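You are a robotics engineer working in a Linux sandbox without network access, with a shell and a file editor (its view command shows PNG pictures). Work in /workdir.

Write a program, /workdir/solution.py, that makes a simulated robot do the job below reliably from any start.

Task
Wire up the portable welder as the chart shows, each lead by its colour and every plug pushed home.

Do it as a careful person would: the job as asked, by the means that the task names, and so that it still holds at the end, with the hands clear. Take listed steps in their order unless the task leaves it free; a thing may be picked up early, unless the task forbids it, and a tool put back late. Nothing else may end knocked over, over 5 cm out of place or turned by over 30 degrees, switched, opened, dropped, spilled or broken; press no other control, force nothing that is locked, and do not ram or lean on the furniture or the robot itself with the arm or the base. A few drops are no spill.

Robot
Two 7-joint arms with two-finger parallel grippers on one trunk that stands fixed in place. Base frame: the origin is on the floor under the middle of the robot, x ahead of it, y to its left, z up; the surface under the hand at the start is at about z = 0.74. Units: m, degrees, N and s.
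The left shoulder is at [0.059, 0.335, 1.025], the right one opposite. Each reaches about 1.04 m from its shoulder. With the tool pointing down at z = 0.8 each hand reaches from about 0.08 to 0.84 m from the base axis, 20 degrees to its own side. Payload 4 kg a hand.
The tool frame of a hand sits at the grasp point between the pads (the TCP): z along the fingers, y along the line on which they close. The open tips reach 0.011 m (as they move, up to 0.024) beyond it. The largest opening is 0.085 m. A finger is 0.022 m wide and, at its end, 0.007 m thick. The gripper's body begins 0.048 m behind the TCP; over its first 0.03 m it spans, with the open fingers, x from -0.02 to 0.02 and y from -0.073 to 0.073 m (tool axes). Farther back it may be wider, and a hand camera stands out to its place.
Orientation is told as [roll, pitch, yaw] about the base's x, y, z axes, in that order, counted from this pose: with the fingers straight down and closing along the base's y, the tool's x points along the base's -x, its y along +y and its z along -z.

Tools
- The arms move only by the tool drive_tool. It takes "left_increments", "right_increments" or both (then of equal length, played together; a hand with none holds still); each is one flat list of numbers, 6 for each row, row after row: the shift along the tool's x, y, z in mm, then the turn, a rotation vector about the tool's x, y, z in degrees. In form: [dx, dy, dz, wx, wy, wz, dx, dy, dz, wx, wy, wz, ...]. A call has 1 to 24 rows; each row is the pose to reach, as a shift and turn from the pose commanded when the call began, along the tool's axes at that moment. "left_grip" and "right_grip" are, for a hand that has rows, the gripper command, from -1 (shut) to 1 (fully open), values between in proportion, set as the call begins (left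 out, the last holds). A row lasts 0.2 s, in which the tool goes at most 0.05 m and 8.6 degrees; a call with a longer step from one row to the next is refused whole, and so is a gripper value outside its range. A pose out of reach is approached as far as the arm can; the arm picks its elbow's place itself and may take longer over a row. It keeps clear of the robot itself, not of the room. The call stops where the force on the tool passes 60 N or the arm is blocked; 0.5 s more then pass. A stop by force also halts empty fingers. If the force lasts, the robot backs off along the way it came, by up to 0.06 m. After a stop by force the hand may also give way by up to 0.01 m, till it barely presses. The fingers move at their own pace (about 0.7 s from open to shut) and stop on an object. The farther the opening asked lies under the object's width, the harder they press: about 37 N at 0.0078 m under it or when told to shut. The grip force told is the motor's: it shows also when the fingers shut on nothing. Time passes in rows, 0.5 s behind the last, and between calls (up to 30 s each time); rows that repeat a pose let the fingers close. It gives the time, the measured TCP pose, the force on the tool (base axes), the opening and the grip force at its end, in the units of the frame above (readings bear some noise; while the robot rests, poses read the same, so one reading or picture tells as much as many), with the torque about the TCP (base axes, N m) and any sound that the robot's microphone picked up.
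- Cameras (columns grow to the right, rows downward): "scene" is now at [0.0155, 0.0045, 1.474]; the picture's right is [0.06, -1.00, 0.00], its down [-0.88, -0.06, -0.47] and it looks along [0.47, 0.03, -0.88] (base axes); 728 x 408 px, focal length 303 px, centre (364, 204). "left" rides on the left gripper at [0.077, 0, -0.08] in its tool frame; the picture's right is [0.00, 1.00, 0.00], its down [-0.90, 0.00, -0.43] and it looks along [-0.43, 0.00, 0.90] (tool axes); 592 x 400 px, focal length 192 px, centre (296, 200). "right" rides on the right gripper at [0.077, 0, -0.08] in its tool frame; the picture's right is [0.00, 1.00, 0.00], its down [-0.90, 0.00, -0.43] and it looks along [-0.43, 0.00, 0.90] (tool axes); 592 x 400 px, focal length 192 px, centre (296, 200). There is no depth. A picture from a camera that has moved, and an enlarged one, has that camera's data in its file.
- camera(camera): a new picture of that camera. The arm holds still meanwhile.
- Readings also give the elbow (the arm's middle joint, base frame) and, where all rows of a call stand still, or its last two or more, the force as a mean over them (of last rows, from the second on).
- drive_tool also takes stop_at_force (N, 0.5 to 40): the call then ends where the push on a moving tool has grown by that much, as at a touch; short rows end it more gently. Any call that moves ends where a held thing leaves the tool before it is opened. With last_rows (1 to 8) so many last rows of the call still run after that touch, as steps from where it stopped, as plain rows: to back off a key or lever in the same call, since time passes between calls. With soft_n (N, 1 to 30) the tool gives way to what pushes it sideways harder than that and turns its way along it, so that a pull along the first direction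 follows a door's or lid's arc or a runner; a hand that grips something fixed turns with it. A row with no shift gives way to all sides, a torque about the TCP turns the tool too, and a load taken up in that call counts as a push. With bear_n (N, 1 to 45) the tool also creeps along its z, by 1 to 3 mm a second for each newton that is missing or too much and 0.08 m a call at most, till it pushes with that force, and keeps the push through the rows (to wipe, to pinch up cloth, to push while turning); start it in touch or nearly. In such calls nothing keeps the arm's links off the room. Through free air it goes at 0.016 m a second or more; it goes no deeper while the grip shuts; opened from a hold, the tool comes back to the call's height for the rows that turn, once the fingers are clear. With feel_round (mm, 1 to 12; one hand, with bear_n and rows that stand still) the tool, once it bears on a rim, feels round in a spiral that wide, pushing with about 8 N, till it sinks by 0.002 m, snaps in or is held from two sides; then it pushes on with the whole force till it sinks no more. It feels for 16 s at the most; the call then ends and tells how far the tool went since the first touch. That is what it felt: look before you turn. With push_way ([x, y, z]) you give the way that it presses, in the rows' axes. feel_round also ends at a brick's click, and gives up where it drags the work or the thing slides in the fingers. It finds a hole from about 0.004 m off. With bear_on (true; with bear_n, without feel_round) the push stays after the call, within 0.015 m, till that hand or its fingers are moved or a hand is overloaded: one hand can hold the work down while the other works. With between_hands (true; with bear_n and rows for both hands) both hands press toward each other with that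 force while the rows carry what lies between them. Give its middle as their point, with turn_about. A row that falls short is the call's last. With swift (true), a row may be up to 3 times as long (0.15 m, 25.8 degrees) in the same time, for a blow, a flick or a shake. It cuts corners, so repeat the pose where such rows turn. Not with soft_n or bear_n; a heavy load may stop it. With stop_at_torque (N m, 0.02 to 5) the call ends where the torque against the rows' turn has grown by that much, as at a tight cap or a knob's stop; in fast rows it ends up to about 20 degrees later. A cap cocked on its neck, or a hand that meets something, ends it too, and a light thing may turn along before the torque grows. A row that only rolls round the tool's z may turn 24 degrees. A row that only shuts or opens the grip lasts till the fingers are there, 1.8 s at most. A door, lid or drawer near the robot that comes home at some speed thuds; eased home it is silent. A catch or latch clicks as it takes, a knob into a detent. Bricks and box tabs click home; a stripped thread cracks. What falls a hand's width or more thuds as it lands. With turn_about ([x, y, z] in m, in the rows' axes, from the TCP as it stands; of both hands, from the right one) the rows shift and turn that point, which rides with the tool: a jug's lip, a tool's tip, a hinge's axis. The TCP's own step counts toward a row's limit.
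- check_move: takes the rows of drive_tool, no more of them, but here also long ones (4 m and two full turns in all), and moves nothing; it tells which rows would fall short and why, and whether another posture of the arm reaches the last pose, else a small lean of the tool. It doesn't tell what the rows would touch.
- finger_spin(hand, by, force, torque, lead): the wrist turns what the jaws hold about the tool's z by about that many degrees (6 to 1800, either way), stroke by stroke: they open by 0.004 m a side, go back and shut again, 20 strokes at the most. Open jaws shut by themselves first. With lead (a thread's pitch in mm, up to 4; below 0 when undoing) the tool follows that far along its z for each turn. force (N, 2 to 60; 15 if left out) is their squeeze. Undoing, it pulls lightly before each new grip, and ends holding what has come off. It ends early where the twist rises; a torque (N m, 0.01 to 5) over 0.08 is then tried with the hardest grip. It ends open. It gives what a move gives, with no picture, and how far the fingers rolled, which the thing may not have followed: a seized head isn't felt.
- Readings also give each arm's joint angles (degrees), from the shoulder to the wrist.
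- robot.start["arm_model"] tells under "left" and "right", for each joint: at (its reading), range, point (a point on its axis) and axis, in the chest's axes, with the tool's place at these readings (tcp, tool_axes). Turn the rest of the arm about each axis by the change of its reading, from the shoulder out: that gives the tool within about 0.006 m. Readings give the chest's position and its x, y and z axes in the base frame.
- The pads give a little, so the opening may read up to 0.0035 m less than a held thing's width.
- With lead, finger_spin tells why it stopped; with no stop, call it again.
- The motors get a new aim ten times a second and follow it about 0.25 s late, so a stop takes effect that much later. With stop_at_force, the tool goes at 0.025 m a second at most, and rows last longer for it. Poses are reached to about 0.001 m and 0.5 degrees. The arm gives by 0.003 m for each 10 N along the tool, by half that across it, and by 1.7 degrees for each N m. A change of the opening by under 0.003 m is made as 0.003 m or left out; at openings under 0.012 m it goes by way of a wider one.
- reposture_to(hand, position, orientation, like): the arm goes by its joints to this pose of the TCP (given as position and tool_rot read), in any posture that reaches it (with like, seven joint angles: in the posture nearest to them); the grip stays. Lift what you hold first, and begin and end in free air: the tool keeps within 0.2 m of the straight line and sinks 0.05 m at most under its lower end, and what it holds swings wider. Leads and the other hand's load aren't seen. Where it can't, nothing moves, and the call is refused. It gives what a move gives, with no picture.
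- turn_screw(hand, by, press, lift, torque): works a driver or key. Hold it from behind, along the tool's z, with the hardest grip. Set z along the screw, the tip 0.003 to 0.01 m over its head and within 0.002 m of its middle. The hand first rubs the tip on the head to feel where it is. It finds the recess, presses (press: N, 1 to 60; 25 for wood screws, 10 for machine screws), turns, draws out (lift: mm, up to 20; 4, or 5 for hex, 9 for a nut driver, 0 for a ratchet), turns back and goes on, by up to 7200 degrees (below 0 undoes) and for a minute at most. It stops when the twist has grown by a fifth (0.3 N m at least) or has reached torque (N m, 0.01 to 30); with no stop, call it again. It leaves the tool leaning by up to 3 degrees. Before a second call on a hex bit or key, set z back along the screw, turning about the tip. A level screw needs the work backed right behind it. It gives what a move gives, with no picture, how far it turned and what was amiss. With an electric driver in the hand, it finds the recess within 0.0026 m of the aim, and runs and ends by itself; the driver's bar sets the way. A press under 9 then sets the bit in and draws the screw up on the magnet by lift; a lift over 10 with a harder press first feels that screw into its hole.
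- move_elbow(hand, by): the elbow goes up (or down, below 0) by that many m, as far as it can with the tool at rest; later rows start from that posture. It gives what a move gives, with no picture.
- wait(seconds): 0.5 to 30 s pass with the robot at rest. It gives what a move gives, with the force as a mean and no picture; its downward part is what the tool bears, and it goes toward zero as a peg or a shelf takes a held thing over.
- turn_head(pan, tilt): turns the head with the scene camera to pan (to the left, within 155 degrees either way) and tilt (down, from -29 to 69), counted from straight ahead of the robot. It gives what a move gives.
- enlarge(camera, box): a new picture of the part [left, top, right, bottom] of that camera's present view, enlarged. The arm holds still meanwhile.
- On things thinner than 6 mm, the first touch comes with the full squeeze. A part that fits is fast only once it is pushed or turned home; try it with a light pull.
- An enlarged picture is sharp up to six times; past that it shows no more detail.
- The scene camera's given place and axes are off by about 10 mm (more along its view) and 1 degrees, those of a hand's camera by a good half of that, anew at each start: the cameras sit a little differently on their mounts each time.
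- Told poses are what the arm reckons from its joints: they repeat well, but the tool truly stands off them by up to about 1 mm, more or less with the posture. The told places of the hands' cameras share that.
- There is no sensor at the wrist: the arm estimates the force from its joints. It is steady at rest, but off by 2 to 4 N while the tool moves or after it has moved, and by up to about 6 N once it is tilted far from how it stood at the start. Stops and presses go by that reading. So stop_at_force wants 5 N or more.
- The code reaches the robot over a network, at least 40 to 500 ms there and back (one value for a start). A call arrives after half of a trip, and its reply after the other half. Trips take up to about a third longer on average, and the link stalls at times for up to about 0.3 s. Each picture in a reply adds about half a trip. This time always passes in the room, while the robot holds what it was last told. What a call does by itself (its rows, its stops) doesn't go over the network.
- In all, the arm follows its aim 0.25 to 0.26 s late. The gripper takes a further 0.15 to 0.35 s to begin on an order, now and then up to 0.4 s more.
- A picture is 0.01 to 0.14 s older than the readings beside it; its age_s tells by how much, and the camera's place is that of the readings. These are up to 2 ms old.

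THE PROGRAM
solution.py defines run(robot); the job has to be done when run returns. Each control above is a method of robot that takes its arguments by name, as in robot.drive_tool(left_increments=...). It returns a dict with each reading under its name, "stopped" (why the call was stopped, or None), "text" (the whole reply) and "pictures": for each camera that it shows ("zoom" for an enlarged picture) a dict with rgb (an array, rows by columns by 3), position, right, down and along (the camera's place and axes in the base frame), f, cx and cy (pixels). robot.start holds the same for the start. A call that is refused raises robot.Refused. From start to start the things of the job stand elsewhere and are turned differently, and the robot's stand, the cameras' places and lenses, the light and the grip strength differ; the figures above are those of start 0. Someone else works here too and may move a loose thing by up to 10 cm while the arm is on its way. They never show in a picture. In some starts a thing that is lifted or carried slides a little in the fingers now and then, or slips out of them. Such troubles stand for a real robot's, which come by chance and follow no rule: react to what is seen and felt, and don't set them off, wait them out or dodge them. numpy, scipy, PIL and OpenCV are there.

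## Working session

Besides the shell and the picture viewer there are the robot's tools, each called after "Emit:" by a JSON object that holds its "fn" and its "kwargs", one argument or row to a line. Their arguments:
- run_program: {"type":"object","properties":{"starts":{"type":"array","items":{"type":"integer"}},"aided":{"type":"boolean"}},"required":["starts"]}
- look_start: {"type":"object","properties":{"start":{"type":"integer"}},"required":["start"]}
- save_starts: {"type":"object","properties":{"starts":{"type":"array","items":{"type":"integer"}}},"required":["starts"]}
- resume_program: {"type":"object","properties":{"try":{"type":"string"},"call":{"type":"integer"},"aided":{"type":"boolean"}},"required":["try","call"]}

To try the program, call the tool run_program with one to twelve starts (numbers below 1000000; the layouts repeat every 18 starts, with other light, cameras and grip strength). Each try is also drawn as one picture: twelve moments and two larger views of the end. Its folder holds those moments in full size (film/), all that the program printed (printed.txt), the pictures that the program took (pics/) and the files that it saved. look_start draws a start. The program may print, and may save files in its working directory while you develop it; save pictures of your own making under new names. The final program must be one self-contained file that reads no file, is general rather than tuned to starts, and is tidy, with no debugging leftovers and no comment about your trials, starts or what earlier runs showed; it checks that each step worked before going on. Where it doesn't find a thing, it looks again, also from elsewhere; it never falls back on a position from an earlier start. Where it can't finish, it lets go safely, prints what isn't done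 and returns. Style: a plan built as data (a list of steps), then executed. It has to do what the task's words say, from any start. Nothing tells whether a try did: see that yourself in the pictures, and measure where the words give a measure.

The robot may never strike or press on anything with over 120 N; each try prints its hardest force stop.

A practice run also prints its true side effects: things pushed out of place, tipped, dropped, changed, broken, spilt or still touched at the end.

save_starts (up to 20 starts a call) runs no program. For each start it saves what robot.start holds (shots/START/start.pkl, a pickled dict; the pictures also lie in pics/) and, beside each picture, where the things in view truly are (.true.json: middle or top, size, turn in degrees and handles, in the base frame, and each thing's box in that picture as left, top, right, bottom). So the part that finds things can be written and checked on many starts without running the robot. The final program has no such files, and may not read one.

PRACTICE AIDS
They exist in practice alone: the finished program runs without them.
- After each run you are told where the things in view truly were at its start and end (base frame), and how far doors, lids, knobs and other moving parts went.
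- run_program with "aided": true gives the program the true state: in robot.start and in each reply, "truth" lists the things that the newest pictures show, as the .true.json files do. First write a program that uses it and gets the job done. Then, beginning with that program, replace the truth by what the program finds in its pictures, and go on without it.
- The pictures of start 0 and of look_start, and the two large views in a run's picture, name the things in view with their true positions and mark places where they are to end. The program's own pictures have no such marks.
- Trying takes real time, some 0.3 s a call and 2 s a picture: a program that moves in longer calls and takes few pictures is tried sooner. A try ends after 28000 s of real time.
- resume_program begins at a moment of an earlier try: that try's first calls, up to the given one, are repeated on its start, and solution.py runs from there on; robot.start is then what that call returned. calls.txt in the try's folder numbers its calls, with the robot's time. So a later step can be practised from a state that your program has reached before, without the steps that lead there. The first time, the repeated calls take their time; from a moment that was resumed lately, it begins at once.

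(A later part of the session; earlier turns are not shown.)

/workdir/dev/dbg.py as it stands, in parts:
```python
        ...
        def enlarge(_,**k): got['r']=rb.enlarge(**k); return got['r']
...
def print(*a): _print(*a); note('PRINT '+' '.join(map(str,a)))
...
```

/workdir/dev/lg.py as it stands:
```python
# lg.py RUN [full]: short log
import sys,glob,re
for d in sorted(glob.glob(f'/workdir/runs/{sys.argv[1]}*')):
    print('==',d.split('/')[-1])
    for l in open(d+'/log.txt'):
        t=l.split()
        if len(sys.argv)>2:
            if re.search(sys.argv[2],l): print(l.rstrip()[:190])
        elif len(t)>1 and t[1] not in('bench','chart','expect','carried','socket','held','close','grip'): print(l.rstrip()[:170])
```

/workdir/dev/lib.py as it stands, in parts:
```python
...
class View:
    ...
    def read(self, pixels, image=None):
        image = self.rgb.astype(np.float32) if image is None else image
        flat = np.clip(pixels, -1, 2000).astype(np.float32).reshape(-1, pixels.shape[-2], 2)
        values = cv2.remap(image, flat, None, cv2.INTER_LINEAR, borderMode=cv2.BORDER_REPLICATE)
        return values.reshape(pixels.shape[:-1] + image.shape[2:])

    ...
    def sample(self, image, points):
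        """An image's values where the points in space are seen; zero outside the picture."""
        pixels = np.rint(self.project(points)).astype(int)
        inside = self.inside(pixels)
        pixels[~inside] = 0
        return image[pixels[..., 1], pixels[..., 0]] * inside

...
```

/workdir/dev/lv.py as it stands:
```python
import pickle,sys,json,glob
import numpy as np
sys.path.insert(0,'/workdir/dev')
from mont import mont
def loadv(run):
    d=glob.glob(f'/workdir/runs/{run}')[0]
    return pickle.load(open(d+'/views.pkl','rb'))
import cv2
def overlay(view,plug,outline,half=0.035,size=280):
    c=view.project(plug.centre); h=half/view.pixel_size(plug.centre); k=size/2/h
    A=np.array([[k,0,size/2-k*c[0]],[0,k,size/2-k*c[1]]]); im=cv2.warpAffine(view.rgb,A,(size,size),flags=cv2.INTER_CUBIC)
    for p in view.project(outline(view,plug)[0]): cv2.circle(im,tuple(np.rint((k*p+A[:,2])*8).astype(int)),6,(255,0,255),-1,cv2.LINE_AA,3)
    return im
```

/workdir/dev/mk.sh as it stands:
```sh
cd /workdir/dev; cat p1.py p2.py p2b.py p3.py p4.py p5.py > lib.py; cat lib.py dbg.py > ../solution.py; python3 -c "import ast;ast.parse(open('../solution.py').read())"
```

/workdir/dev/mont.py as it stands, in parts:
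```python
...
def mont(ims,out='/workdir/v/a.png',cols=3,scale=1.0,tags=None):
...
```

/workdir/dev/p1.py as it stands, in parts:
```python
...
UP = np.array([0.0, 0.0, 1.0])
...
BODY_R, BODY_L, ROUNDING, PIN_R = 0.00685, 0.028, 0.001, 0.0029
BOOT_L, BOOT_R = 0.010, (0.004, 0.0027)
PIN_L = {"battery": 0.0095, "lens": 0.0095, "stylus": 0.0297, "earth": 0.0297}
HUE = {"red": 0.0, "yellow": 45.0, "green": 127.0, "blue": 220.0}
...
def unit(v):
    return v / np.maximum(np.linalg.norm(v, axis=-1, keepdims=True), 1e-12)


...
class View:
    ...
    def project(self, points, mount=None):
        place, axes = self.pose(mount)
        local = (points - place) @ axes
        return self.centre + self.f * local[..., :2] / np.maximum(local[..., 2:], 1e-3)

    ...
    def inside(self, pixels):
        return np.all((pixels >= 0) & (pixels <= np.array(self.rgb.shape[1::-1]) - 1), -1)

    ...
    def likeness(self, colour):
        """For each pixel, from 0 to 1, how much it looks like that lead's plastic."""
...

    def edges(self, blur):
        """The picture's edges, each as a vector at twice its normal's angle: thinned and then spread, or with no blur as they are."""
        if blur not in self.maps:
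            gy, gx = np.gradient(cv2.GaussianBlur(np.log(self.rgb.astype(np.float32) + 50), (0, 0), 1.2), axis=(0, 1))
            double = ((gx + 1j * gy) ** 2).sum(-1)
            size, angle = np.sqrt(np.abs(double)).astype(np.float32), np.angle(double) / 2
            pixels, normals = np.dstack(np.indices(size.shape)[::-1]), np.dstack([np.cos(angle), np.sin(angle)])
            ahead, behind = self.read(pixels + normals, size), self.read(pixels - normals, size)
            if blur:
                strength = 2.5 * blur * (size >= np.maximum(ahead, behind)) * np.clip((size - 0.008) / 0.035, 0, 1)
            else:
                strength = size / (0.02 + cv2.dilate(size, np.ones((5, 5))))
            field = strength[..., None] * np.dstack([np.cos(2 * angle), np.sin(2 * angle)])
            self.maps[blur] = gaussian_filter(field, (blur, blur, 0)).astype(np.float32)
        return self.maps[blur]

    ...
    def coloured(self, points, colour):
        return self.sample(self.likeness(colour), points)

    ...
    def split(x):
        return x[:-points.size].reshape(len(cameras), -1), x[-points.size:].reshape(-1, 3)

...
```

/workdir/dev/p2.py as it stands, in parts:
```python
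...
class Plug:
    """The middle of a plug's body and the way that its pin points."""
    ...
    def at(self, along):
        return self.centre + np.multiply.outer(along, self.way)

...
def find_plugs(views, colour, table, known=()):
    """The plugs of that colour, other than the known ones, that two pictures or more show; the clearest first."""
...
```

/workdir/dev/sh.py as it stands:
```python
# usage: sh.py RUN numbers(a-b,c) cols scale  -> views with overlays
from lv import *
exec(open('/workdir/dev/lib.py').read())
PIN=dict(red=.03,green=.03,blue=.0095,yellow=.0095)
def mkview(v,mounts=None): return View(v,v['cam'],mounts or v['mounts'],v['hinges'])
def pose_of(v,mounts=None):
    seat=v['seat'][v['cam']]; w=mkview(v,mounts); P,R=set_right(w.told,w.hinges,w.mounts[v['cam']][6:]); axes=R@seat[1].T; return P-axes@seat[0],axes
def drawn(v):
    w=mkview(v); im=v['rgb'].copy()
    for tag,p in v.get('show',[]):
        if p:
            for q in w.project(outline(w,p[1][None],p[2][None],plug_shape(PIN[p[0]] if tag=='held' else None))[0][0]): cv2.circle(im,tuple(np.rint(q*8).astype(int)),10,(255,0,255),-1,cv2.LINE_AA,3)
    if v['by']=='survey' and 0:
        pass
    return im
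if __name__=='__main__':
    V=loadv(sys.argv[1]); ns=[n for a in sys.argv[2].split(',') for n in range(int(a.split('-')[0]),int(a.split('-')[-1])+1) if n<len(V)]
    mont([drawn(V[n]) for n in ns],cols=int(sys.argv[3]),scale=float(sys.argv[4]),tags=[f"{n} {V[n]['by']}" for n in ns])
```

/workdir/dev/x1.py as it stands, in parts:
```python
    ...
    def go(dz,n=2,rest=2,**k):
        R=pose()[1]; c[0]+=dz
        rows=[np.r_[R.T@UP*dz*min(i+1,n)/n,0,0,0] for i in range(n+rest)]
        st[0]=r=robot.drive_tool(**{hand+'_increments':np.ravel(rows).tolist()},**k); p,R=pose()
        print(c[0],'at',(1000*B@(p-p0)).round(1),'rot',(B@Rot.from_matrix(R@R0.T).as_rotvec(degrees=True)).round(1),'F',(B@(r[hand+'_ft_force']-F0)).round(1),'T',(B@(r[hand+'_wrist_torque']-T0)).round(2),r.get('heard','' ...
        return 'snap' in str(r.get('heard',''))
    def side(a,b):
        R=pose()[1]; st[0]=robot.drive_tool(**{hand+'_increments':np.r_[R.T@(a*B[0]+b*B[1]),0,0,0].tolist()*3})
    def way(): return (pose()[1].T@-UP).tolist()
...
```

View /workdir/v/a.png

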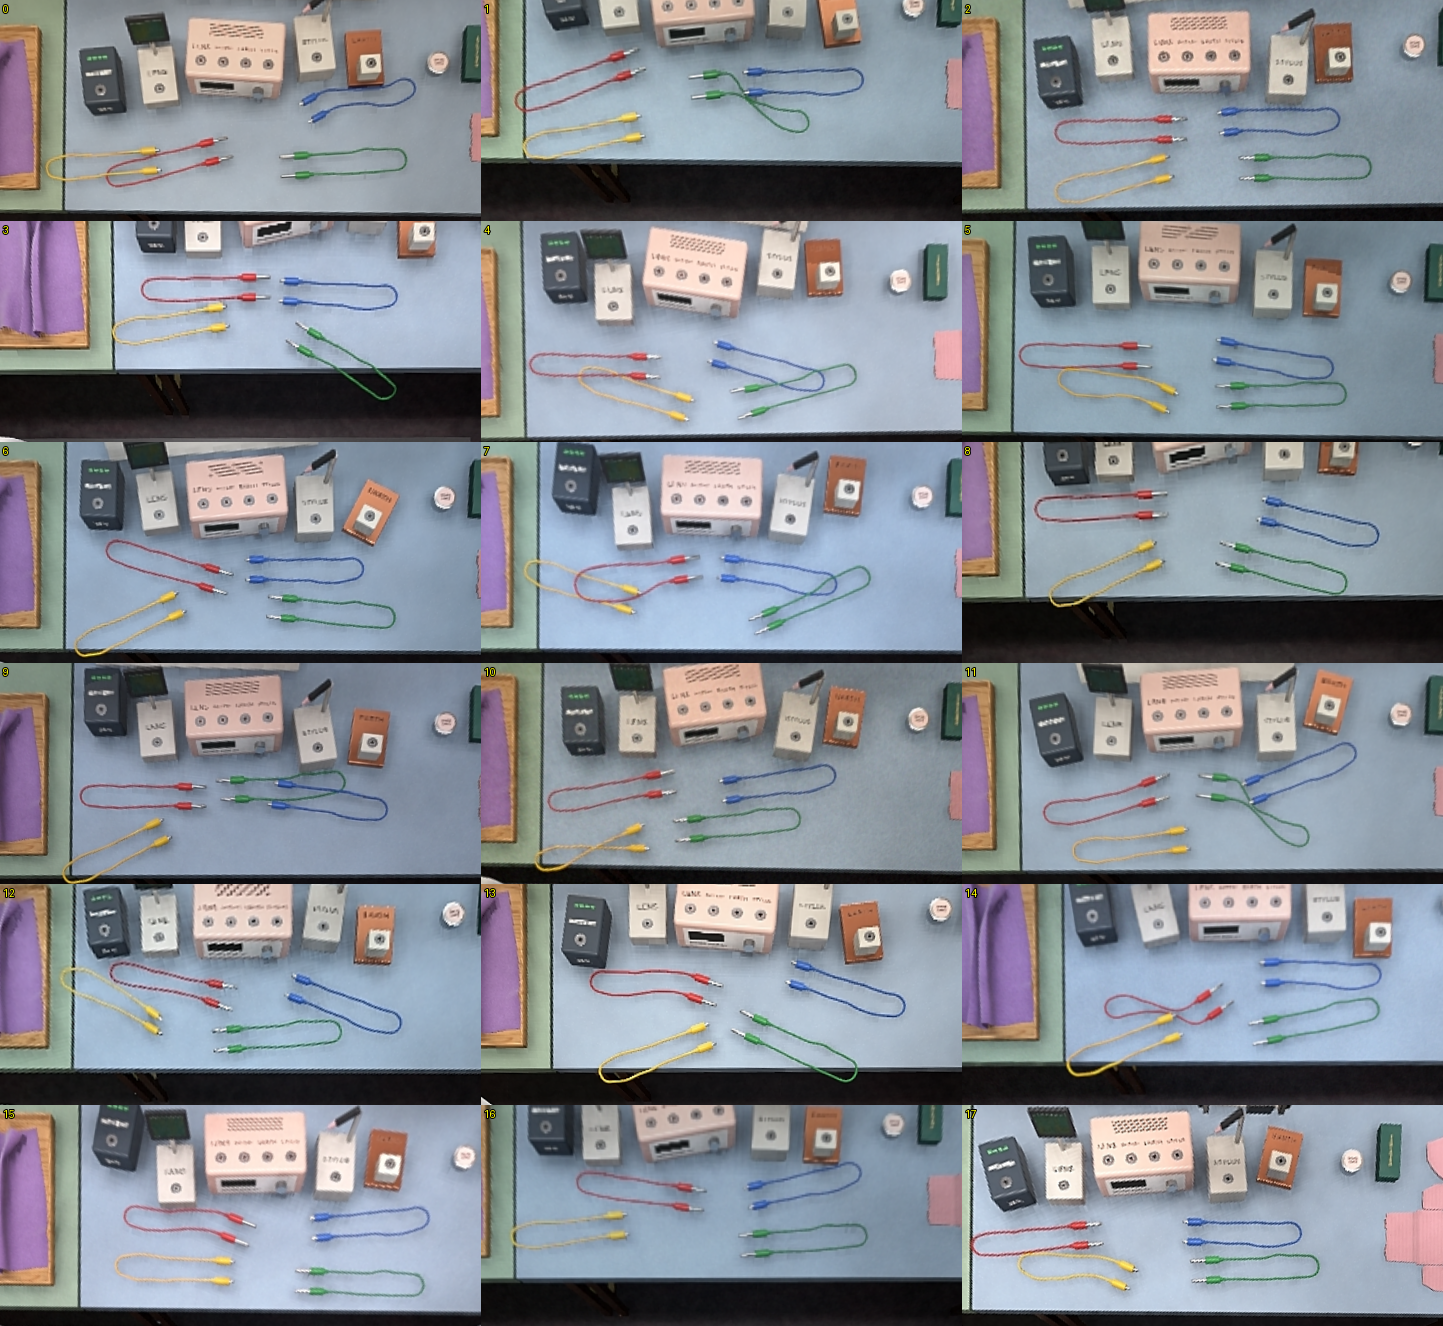

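```bash
cd /workdir/dev; python3 lg.py 012_start1 '^(4[89][0-9]|5[0-9][0-9]) ' | cut -c1-170; python3 - <<'E'
s=open('x1.py').read()
s=s[:s.index("EXP='''")]+'''EXP=\'\'\'
go(0,n=1,rest=1,bear_n=26,feel_round=4,push_way=way(),turn_about=[0.003,0,0.022])
print(st[0]['time_s']-s['time_s'],st[0][hand+'_grasp_force'])
robot.enlarge(camera=hand,box=[196,130,396,265])
\'\'\'
'''
open('x1.py','w').write(s)
E
cat lib.py x1.py > ../solution.py
```

```text
== 012_start1
480 route arm=left socket=('earth', 0) style=(78, 8, 0.03) cost=1.7 q=[11.6 37 -56 67 29.5 90 -47] ok=True good=True
482 close #88 moved=[0.329 0.615 -0.188] way=[-0.953 0.268 -0.143] shares=[1.0 0.959 0.837 0.816] ahead=1.0 reverse=0.467
486 touch short=[0.331 0.379 -1.9] F=[-0.100 0.000 2.0] stopped=False
488 grip style=(78, 8, 0.03) width=13.6 force=25.4
488 expect at=[-5.2 0.186 17.4] slant=78
490 held #89 at=[-6.4 0.166 17.5] by=[-1.2 0.166 0.097] slant=78 wy=-0.005 support=0.658
494 carried heading=-1.7 turns=0 extra=0.000 q=[72 66 -8.3 88 103 79 -152] F=[-1.2 2.2 -5.8]
494 held #90 at=[-6.5 0.156 17.7] by=[-0.127 -0.010 0.191] slant=79 wy=-0.004 support=0.643
494 socket #91 off=[-1.4 1.1 0.000]
498 hole #92 off=[-0.851 0.813 -0.732] miss=0.004
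498 held #93 at=[-7.2 0.126 18.1] by=[-0.731 -0.029 0.427] slant=83 wy=0.002 support=0.624
506 more F=[-5.9 4.1 13.6] gap=9.2
508 more F=[-6.9 5.4 16.7] gap=8.9
510 more F=[-8.3 6.7 20.2] gap=8.2
511 push heard= gap=8.0 F=[-9.0 7.7 22.5]
514 held #94 at=[-6.6 0.116 17.1] by=[0.662 -0.011 -0.951] slant=84 wy=0.002 support=0.632
522 more F=[-8.5 7.4 18.5] gap=10.1
524 more F=[-8.1 8.0 21.0] gap=9.7
526 more F=[-8.8 8.6 22.8] gap=9.4
528 push heard= gap=7.2 F=[-7.8 8.5 24.0]
530 held #95 at=[-5.1 0.146 16.4] by=[1.5 0.031 -0.729] slant=87 wy=-0.004 support=0.569
538 more F=[-3.5 5.3 15.0] gap=7.5
540 more F=[-4.8 6.8 18.3] gap=7.3
542 more F=[-5.7 7.8 20.5] gap=7.1
544 push heard=snap gap=-2.9 F=[-1.8 4.3 11.7]
548 short by=[-0.262 0.647 -6.9] q=[76 84 -2.8 63 103 82 -148] text=time_s: 548.2 left_position: [0.5011, -0.2525, 0.7919] left_tool_rot: [5.7, 87.6, -175.8] left_ft_forc
548 seated #96 off=[-0.006 0.091 -10.1] share=0.327
558 PRINT filled 8
```

Emit:
{"fn": "resume_program", "kwargs": {
  "try": "012_start1",
  "call": 280
}}

```text
start 1: the program ran to its end; ended at 505 s after 2 calls; force stops 0; side effects: pw green lead a is still touched; picture: runs/018_start1/film.png
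truly, at the start (base frame, m): yellow lead middle [0.339, 0.277, 0.743]; yellow plug middle [0.344, 0.153, 0.747], turned -158.0 degrees; yellow plug middle [0.383, 0.161, 0.747], turned -156.0 degrees; blue lead middle [0.46, -0.207, 0.743]; blue plug middle [0.435, -0.085, 0.747], turned -65.0 degrees; blue plug middle [0.475, -0.084, 0.747], turned -139.0 degrees; red lead middle [0.442, 0.293, 0.743]; red plug middle [0.468, 0.161, 0.747], turned -150.0 degrees; red plug middle [0.506, 0.174, 0.747], turned 7.0 degrees; green lead middle [0.41, -0.106, 0.743]; green plug middle [0.428, 0.008, 0.747], turned 1.0 degrees; green plug middle [0.467, 0.013, 0.747], turned -7.0 degrees; stylus stand middle [0.597, -0.143, 0.797], turned -93.0 degrees; portable welder middle [0.577, 0.019, 0.776], turned -85.0 degrees; earth block middle [0.586, -0.249, 0.76], turned -81.0 degrees; lens stand middle [0.602, 0.18, 0.795], turned -83.0 degrees
truly, at the end (base frame, m): yellow lead middle [0.577, 0.165, 0.834]; yellow plug middle [0.581, 0.278, 0.804], turned -48.0 degrees; yellow plug middle [0.552, 0.037, 0.827], turned 9.0 degrees; blue lead middle [0.556, 0.063, 0.833]; blue plug middle [0.571, 0.175, 0.782], turned -145.0 degrees; blue plug middle [0.549, 0.079, 0.826], turned -164.0 degrees; red lead middle [0.55, -0.027, 0.837]; red plug middle [0.567, -0.142, 0.784], turned -49.0 degrees; red plug middle [0.561, -0.046, 0.817], turned 32.0 degrees; green lead middle [0.569, -0.142, 0.828]; green plug middle [0.556, -0.254, 0.784], turned 171.0 degrees; green plug middle [0.557, -0.004, 0.816], turned -154.0 degrees; earth block middle [0.586, -0.249, 0.76], turned -81.0 degrees; stylus stand middle [0.597, -0.143, 0.797], turned -92.0 degrees; round tin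 middle [0.605, -0.395, 0.748], turned -90.0 degrees; green box middle [0.625, -0.47, 0.749], turned -2.0 degrees
0 at [ -0.9  -0.  -36.1] rot [-0.1 -0.3  0. ] F [-1.3  0.6  1.5] T [-0.01 -0.09  0.07] snap stopped in row 2 (left hand): it sank and bears ag {'bear_n': 26, 'feel_round': 4, 'push_way': [-0.9918944425900297, 0.0006653056948901538, 0.12706286683113485], 'turn_about': [0.003, 0, 0.022]}
4.800000000000011 26.0
```

```bash
cd /workdir/dev; python3 - <<'E'
s=open('x1.py').read()
s=s[:s.index("EXP='''")]+'''EXP=\'\'\'
side(-2,-1.8)
go(0,n=1,rest=1,bear_n=26,feel_round=4,push_way=way(),turn_about=[-0.0505,0,0.0236])
print(st[0]['time_s']-s['time_s'],st[0][hand+'_grasp_force'])
\'\'\'
'''
open('x1.py','w').write(s)
E
cat lib.py x1.py > ../solution.py
```

```text
(no output)
```

Emit:
{"fn": "resume_program", "kwargs": {
  "try": "012_start1",
  "call": 280
}}

```text
start 1: the program ran to its end; ended at 507 s after 2 calls; force stops 0; side effects: pw green lead a is still touched; picture: runs/019_start1/film.png
truly, at the start (base frame, m): yellow lead middle [0.339, 0.277, 0.743]; yellow plug middle [0.344, 0.153, 0.747], turned -158.0 degrees; yellow plug middle [0.383, 0.161, 0.747], turned -156.0 degrees; blue lead middle [0.46, -0.207, 0.743]; blue plug middle [0.435, -0.085, 0.747], turned -65.0 degrees; blue plug middle [0.475, -0.084, 0.747], turned -139.0 degrees; red lead middle [0.442, 0.293, 0.743]; red plug middle [0.468, 0.161, 0.747], turned -150.0 degrees; red plug middle [0.506, 0.174, 0.747], turned 7.0 degrees; green lead middle [0.41, -0.106, 0.743]; green plug middle [0.428, 0.008, 0.747], turned 1.0 degrees; green plug middle [0.467, 0.013, 0.747], turned -7.0 degrees; stylus stand middle [0.597, -0.143, 0.797], turned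 -93.0 degrees; portable welder middle [0.577, 0.019, 0.776], turned -85.0 degrees; earth block middle [0.586, -0.249, 0.76], turned -81.0 degrees; lens stand middle [0.602, 0.18, 0.795], turned -83.0 degrees
truly, at the end (base frame, m): yellow lead middle [0.577, 0.165, 0.834]; yellow plug middle [0.581, 0.278, 0.804], turned -48.0 degrees; yellow plug middle [0.552, 0.037, 0.827], turned 9.0 degrees; blue lead middle [0.556, 0.063, 0.833]; blue plug middle [0.571, 0.175, 0.782], turned -145.0 degrees; blue plug middle [0.549, 0.079, 0.826], turned -164.0 degrees; red lead middle [0.55, -0.027, 0.837]; red plug middle [0.567, -0.142, 0.784], turned -49.0 degrees; red plug middle [0.561, -0.046, 0.817], turned 32.0 degrees; green lead middle [0.568, -0.142, 0.828]; green plug middle [0.556, -0.254, 0.784], turned 171.0 degrees; green plug middle [0.557, -0.004, 0.816], turned -154.0 degrees; earth block middle [0.586, -0.25, 0.76], turned -80.0 degrees; stylus stand middle [0.597, -0.143, 0.797], turned -92.0 degrees; round tin middle [0.605, -0.395, 0.748], turned -90.0 degrees; green box middle [0.625, -0.47, 0.749], turned -2.0 degrees
0 at [ -1.4  -0.6 -36.4] rot [-0.5 -0.9  0.1] F [ 1.3 -0.8 -0.8] T [-0.01 -0.37  0.23] snap stopped in row 2 (left hand): it sank and bears ag {'bear_n': 26, 'feel_round': 4, 'push_way': [-0.9918944425900297, 0.0006653056948901538, 0.12706286683113485], 'turn_about': [-0.0505, 0, 0.0236]}
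6.5 25.3
```

```bash
cd /workdir/dev; cat > p2c.py <<'E'


# ---------------------------------------------------------------- cords

def trace_cord(views, plug, table):
    """Points along the cord from the plug's boot on, CORD_STEP apart, for as far as the pictures show it."""
    maps = [cv2.GaussianBlur(view.likeness(plug.colour), (0, 0), 1.0) for view in views]
    random, count = np.random.default_rng(0), 900
    paths, scores = plug.at(-BODY_L / 2 - BOOT_L + np.array([CORD_STEP, 0]))[None], np.zeros(1)
    best = (0.0, paths[0])
    for _ in range(round(CORD_L / CORD_STEP) - 1):
        parents = np.arange(count) % len(paths)
        last, way = paths[parents, -1], unit(paths[parents, -1] - paths[parents, -2])
        points = last + CORD_STEP * unit(way + random.normal(0, 0.22, (count, 3)))
        points[:, 2] = np.maximum(points[:, 2], table + CORD_R)
        seen = np.sort([view.read(view.project(points), image) * view.inside(view.project(points))
                        for view, image in zip(views, maps)], axis=0)
        bend = np.linalg.norm(unit(points - last) - way, axis=1)
        scores = scores[parents] + seen[-2] + 0.3 * seen.sum(0) - 0.55 - 1.5 * bend ** 2
        order = np.argsort(-scores)
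        distinct = np.sort(np.unique(np.rint(points[order] / 0.0012), axis=0, return_index=True)[1])[:60]
        kept = order[distinct]
        paths, scores = np.concatenate([paths[parents[kept]], points[kept, None]], 1), scores[kept]
        if scores[0] > best[0]:
            best = (scores[0], paths[0])
        elif scores[0] < best[0] - 4:
            break
    return best[1][1:]


def covering(views, cord, colour):
    """Over how many steps a lead of that colour hides this cord in most pictures."""
    points = np.linspace(cord[:-1], cord[1:], 3, endpoint=False).reshape(-1, 3)
    return np.median([view.coloured(points, colour) for view in views], axis=0).sum() / 3
E
sed -i 's/^PIN_L = {/CORD_L, CORD_R, CORD_STEP = 0.42, 0.002, 0.006\nPIN_L = {/' p1.py
sed -i 's/p2.py p2b.py/p2.py p2c.py p2b.py/' mk.sh; sh mk.sh
cat > t21.py <<'E'
import sys,time
from sh import *
ims=[];tags=[]
for run in sys.argv[1:]:
    name,_,sel=run.partition(':')
    V=loadv(name); S=[i for i,v in enumerate(V) if v['by']=='survey' and v['cam']=='scene']
    for k in sel.split(','):
        i=S[int(k)]; views=[mkview(v) for v in V[i:i+3]]; b=V[i+3]['bench'] if V[i+3]['by']!='survey' or 1 else None
        b0=V[i]['bench']; im=V[i]['rgb'].copy(); out=[]
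        for colour in HUE:
            seated=[Plug(colour,b0['sockets'][s]+UP*BODY_L/2,-UP) for s,o in b0['filled'].items() if o==colour]
            if len(seated)==2: continue
            for p in find_plugs(views,colour,b0['table'],seated)[:2-len(seated)]:
                t=time.time(); c=trace_cord(views,p,b0['table'])
                out.append(f"{colour[0]} {len(c)*6} z{1000*(c[:,2].max()-b0['table']):.0f} "+''.join(f"{o[0]}{covering(views,c,o):.1f}" for o in HUE if o!=colour and len(c)>1 and covering(views,c,o)>0.05))
                for q,z in zip(views[0].project(c),c[:,2]): cv2.circle(im,tuple(np.rint(q*8).astype(int)),9,(255,255,255) if z>b0['table']+0.008 else (0,0,0),-1,cv2.LINE_AA,3)
        print(name,k,' | '.join(out),f'{time.time()-t:.2f}s')
        ims.append(im); tags.append(f'{name} {k}')
mont(ims,cols=2,tags=tags)
E
python3 t21.py 012_start0:0,3,4 012_start2:1 012_start4:0 011_start9:0
```

```text
012_start0 0 r 408 z53  | r 420 z8 y1.0 | y 420 z8  | y 420 z8  | g 12 z10  | g 12 z10  | b 114 z87  | b 132 z93  0.04s
012_start0 3 r 420 z141 y1.1 | y 420 z21  | y 420 z20  | g 6 z8  | g 6 z8  0.01s
012_start0 4 y 48 z8  | y 60 z9  | g 6 z8  | g 6 z8  0.01s
012_start2 1 r 420 z7  | r 420 z7  | y 420 z8  | y 420 z7  | g 420 z8  | g 420 z8  | b 420 z145  0.07s
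012_start4 0 r 420 z8  | r 420 z8  | y 174 z112  | y 420 z8 r1.4 | g 420 z9  | g 48 z41  | b 420 z7 g0.3 | b 420 z7 g0.2 0.07s
011_start9 0 r 318 z9  | r 324 z7  | y 420 z8  | y 420 z78  | g 6 z7  | g 6 z7  | b 420 z8  | b 420 z8  0.07s
```

View /workdir/v/a.png

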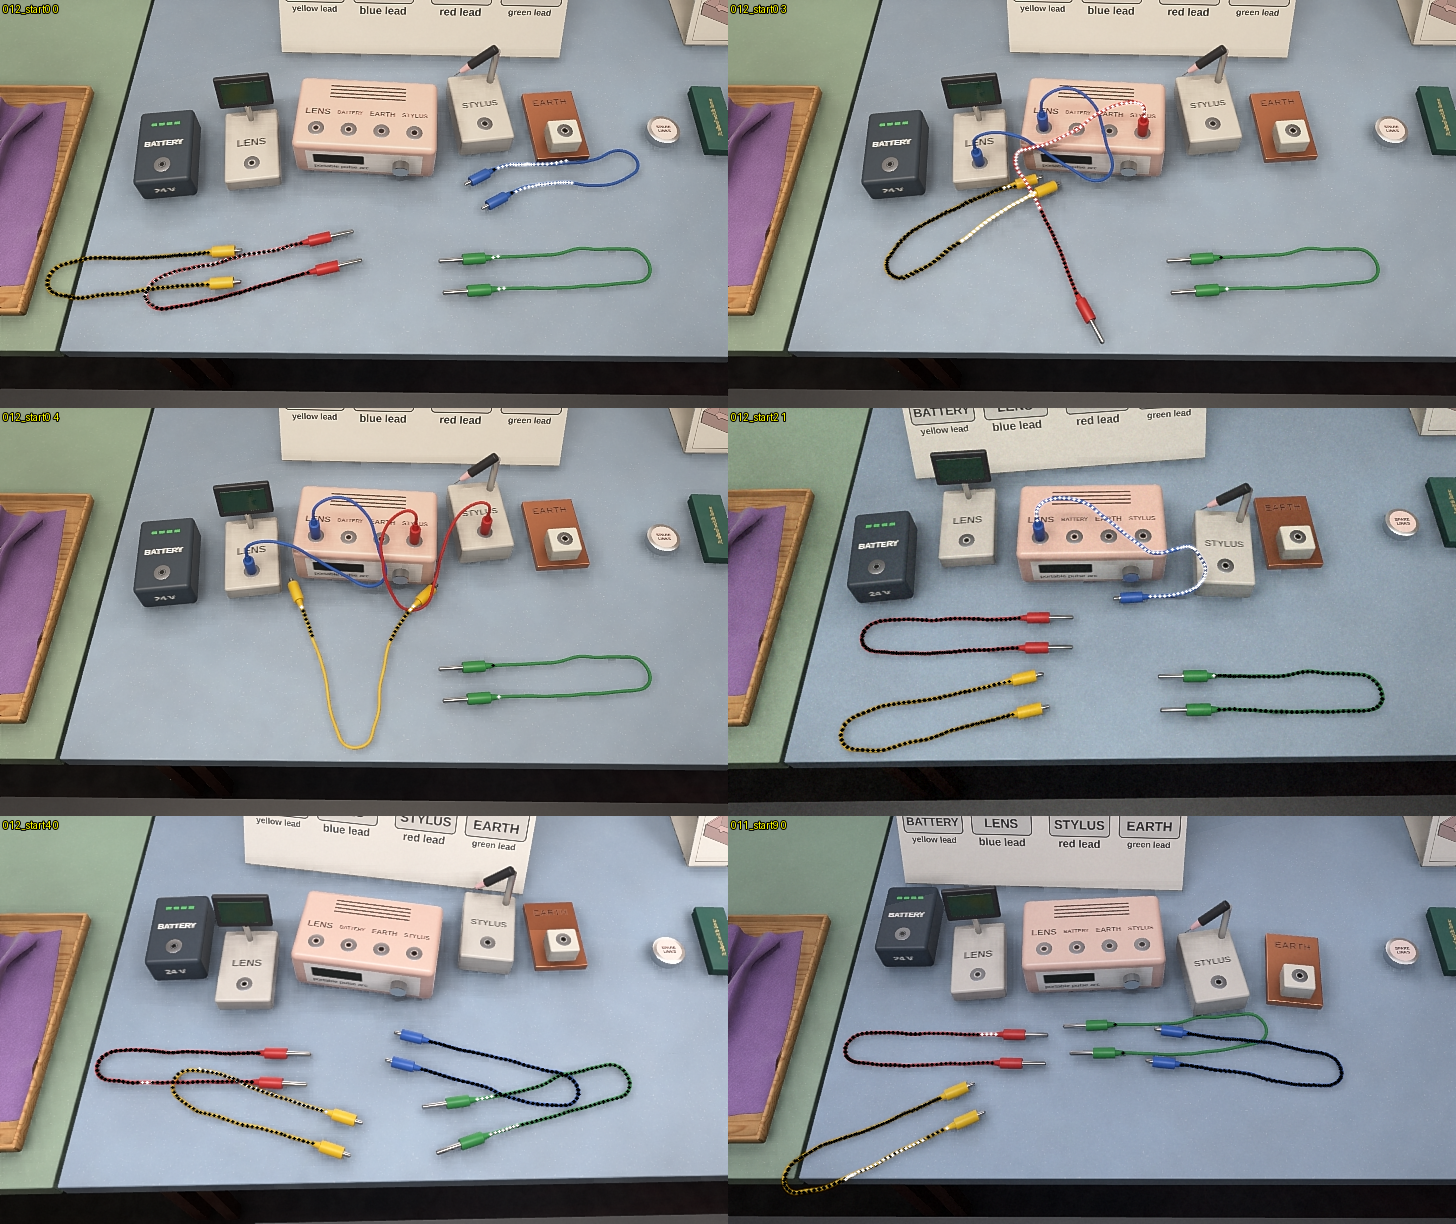

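```bash
cd /workdir/dev; python3 - <<'E'
s=open('p1.py').read()
s=s.replace('''    def edges(self, blur):''','''    def strands(self, colour):
        """For each pixel, from 0 to 1, how much of a thin cord of that colour lies over its background."""
        if ("strands", colour) not in self.maps:
            pure = unit(cv2.cvtColor(np.float32([[[HUE[colour], 0.8, 1]]]), cv2.COLOR_HSV2RGB))
            ground = unit(cv2.medianBlur(self.rgb, 21) + np.float32(20))
            seen = unit(cv2.GaussianBlur(self.rgb + np.float32(20), (0, 0), 0.9))
            seen, pure = (part - ground * (part * ground).sum(-1, keepdims=True) for part in (seen, pure))
            share = (seen * pure).sum(-1) / ((pure * pure).sum(-1) + 0.01)
            tint = np.clip(((unit(seen) * unit(pure)).sum(-1) - 0.75) / 0.15, 0, 1)
            self.maps["strands", colour] = (np.tanh(4 * np.maximum(share - 0.03, 0)) * tint).astype(np.float32)
        return self.maps["strands", colour]

    def edges(self, blur):''')
open('p1.py','w').write(s)
s=open('p2c.py').read()
s=s.replace('''    maps = [cv2.GaussianBlur(view.likeness(plug.colour), (0, 0), 1.0) for view in views]''','''    maps = [cv2.GaussianBlur(view.strands(plug.colour), (0, 0), 1.0) for view in views]''')
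open('p2c.py','w').write(s)
E
sh mk.sh; cat > t22.py <<'E'
from sh import *
V=loadv('012_start0'); S=[i for i,v in enumerate(V) if v['by']=='survey' and v['cam']=='scene']
ims=[]
for v in V[S[2]:S[2]+3]:
    w=mkview(v); m={c:w.strands(c) for c in HUE}
    ims+=[v['rgb'],(255*np.clip(np.dstack([m['red']+m['yellow'],m['green']+m['yellow']+.4*m['blue'],m['blue']]),0,1)).astype(np.uint8)]
mont(ims,cols=2,scale=0.9)
E
python3 t22.py
```

```text
(no output)
```

View /workdir/v/a.png

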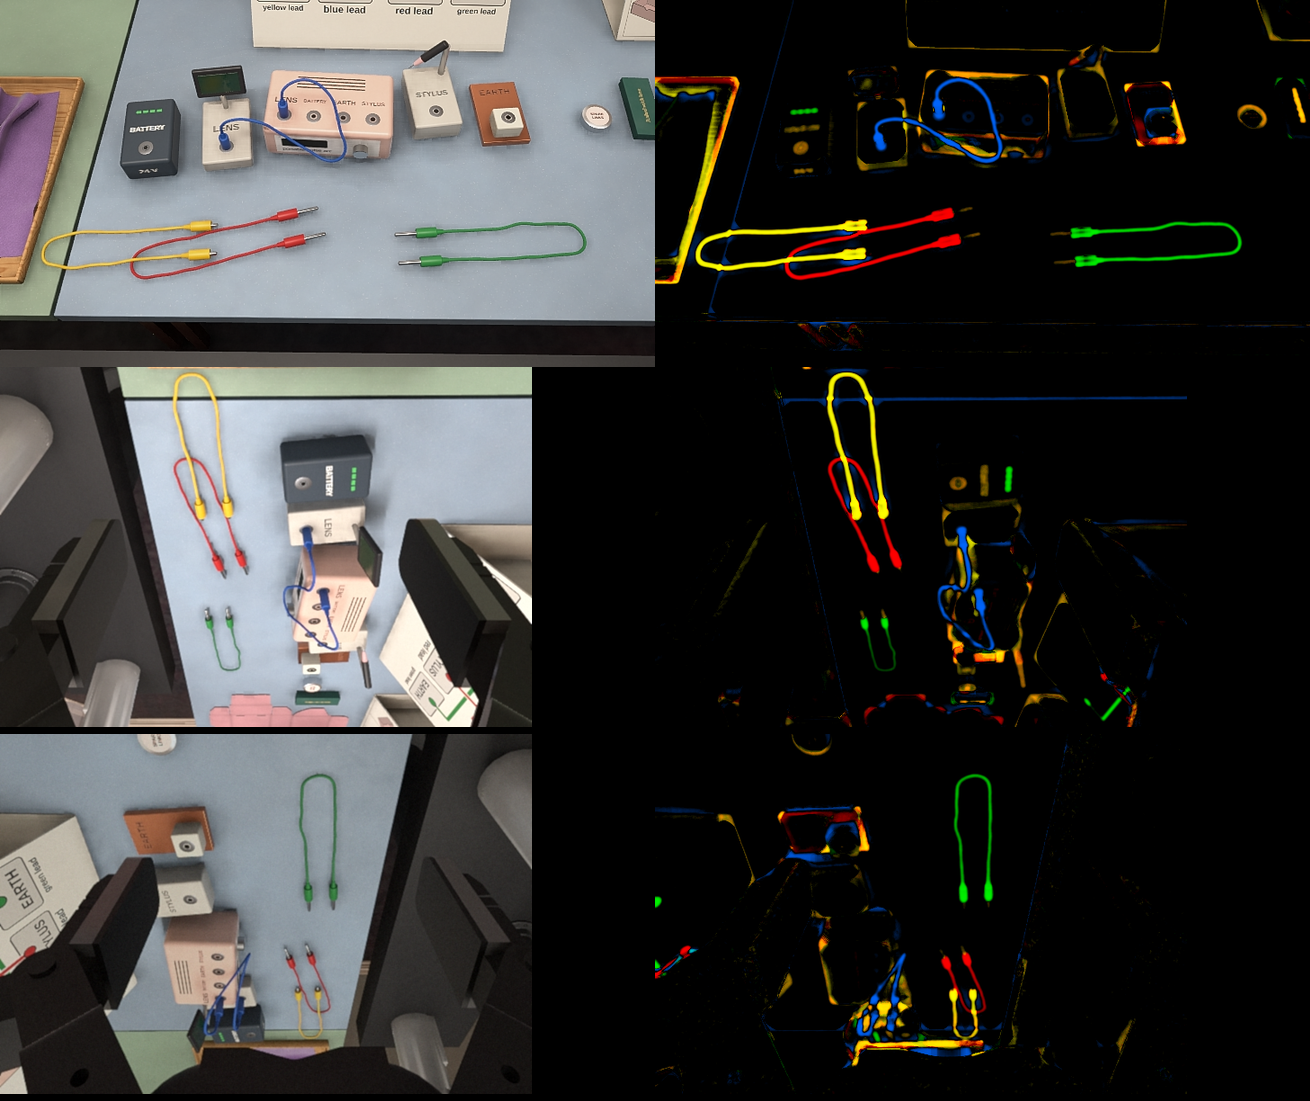

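```bash
cd /workdir/dev; python3 - <<'E'
s=open('p2c.py').read()
s=s.replace("seen[-2] + 0.3 * seen.sum(0) - 0.55 - 1.5 * bend ** 2","np.sqrt(seen[-1] * seen[-2]) + 0.3 * seen.sum(0) - 0.45 - 1.5 * bend ** 2")
s=s.replace("view.coloured(points, colour) for view","view.sample(view.strands(colour), points) for view")
open('p2c.py','w').write(s)
E
sh mk.sh; python3 t21.py 012_start0:0,3,4 012_start2:1 012_start4:0 011_start9:0 012_start1:0,1,3,5,7 012_start5:0,1,3,5,7 011_start13:0,1,3 012_start3:0,1,3,4
```

```text
012_start0 0 r 420 z8 y2.0 | r 420 z8 y2.1 | y 420 z7 r0.3 | y 420 z8 r0.2 | g 420 z9  | g 420 z9  | b 420 z12  | b 420 z9  0.09s
012_start0 3 r 420 z141 y1.6 | y 420 z21 r2.7 | y 420 z19 r2.2 | g 420 z8  | g 420 z9  0.08s
012_start0 4 y 420 z8 r9.6 | y 420 z9 r9.5 | g 420 z8  | g 420 z9  0.08s
012_start2 1 r 420 z7  | r 420 z7  | y 420 z8 r15.7 | y 420 z7 r16.1 | g 420 z8  | g 420 z8  | b 420 z147  0.08s
012_start4 0 r 420 z8 y0.7 | r 420 z8 y1.3 | y 420 z7 r7.3 | y 420 z7 r7.2 | g 420 z10  | g 420 z9  | b 420 z7 g0.9 | b 420 z7 g0.9 0.08s
011_start9 0 r 420 z9  | r 420 z7  | y 420 z8 r7.2 | y 420 z8 r7.1 | g 378 z112 y0.1b0.9 | g 420 z110  | b 420 z8  | b 420 z8  0.08s
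012_start1 0 r 420 z7  | r 420 z6  | y 420 z7 r5.9 | y 420 z7 r5.3 | g 420 z43  | g 420 z26  | b 420 z8  | b 420 z8  0.08s
012_start1 1 r 420 z8  | r 420 z7  | y 420 z7 r5.0 | y 420 z6 r5.8 | g 420 z43 y0.1 | g 420 z25  | b 420 z130  0.08s
012_start1 3 r 420 z165 b0.6 | y 420 z8 r5.5 | y 420 z8 r5.3 | g 420 z38  | g 420 z22  0.09s
012_start1 5 y 420 z139 r2.5 | g 420 z19  | g 420 z36  0.08s
012_start1 7 g 180 z53  0.84s
012_start5 0 r 420 z7 y1.8 | r 420 z7 y2.7 | y 420 z8 r1.8 | y 420 z9 r2.4 | g 420 z7  | g 420 z7  | b 420 z7  | b 420 z9  0.08s
012_start5 1 r 420 z7 y1.4 | r 420 z7 y2.5 | y 420 z9 r1.5 | y 420 z8 r1.8 | g 420 z7  | g 420 z7  | b 420 z125  0.08s
012_start5 3 r 420 z137 y0.3 | y 420 z9 r1.4 | y 420 z9 r1.3 | g 420 z7  | g 420 z8  0.09s
012_start5 5 y 420 z136 r0.2 | g 420 z7  | g 420 z7  0.08s
012_start5 7 g 420 z7  | g 420 z9  0.12s
011_start13 0 r 420 z7  | r 420 z8  | y 420 z8 r0.6 | y 420 z7 r0.6 | g 420 z77  | g 420 z7  | b 420 z6  | b 420 z8  0.08s
011_start13 1 r 420 z8  | r 420 z9  | y 420 z7 r0.8 | y 420 z7 r0.6 | g 420 z7  | g 420 z74  | b 420 z180  0.08s
011_start13 3 r 420 z8  | r 420 z7  | y 420 z7 r0.5 | y 420 z7 r0.6 | g 420 z7  | g 420 z75  | b 420 z181  0.08s
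012_start3 0 r 420 z7  | r 420 z6  | y 420 z7 r13.4 | y 420 z7 r13.4 | g 186 z7  | g 420 z71  | b 420 z7  | b 420 z7  0.07s
012_start3 1 r 420 z6  | r 420 z6  | y 420 z7 r11.1 | y 420 z7 r11.1 | g 186 z7  | g 420 z66  | b 420 z138  0.06s
012_start3 3 r 414 z196  | r 420 z149 y0.1 | y 420 z7 r12.8 | y 420 z7 r12.7 | g 192 z7  | g 420 z45  0.08s
012_start3 4 r 414 z216 y0.3 | r 342 z190 y1.2 | y 420 z7 r12.9 | y 420 z7 r13.0 | g 186 z7  | g 420 z44  0.07s
```

```bash
cd /workdir/dev; python3 t21.py  011_start9:0 012_start1:0,7 012_start5:7 012_start3:3 011_start13:3 >/dev/null
```

```text
(no output)
```

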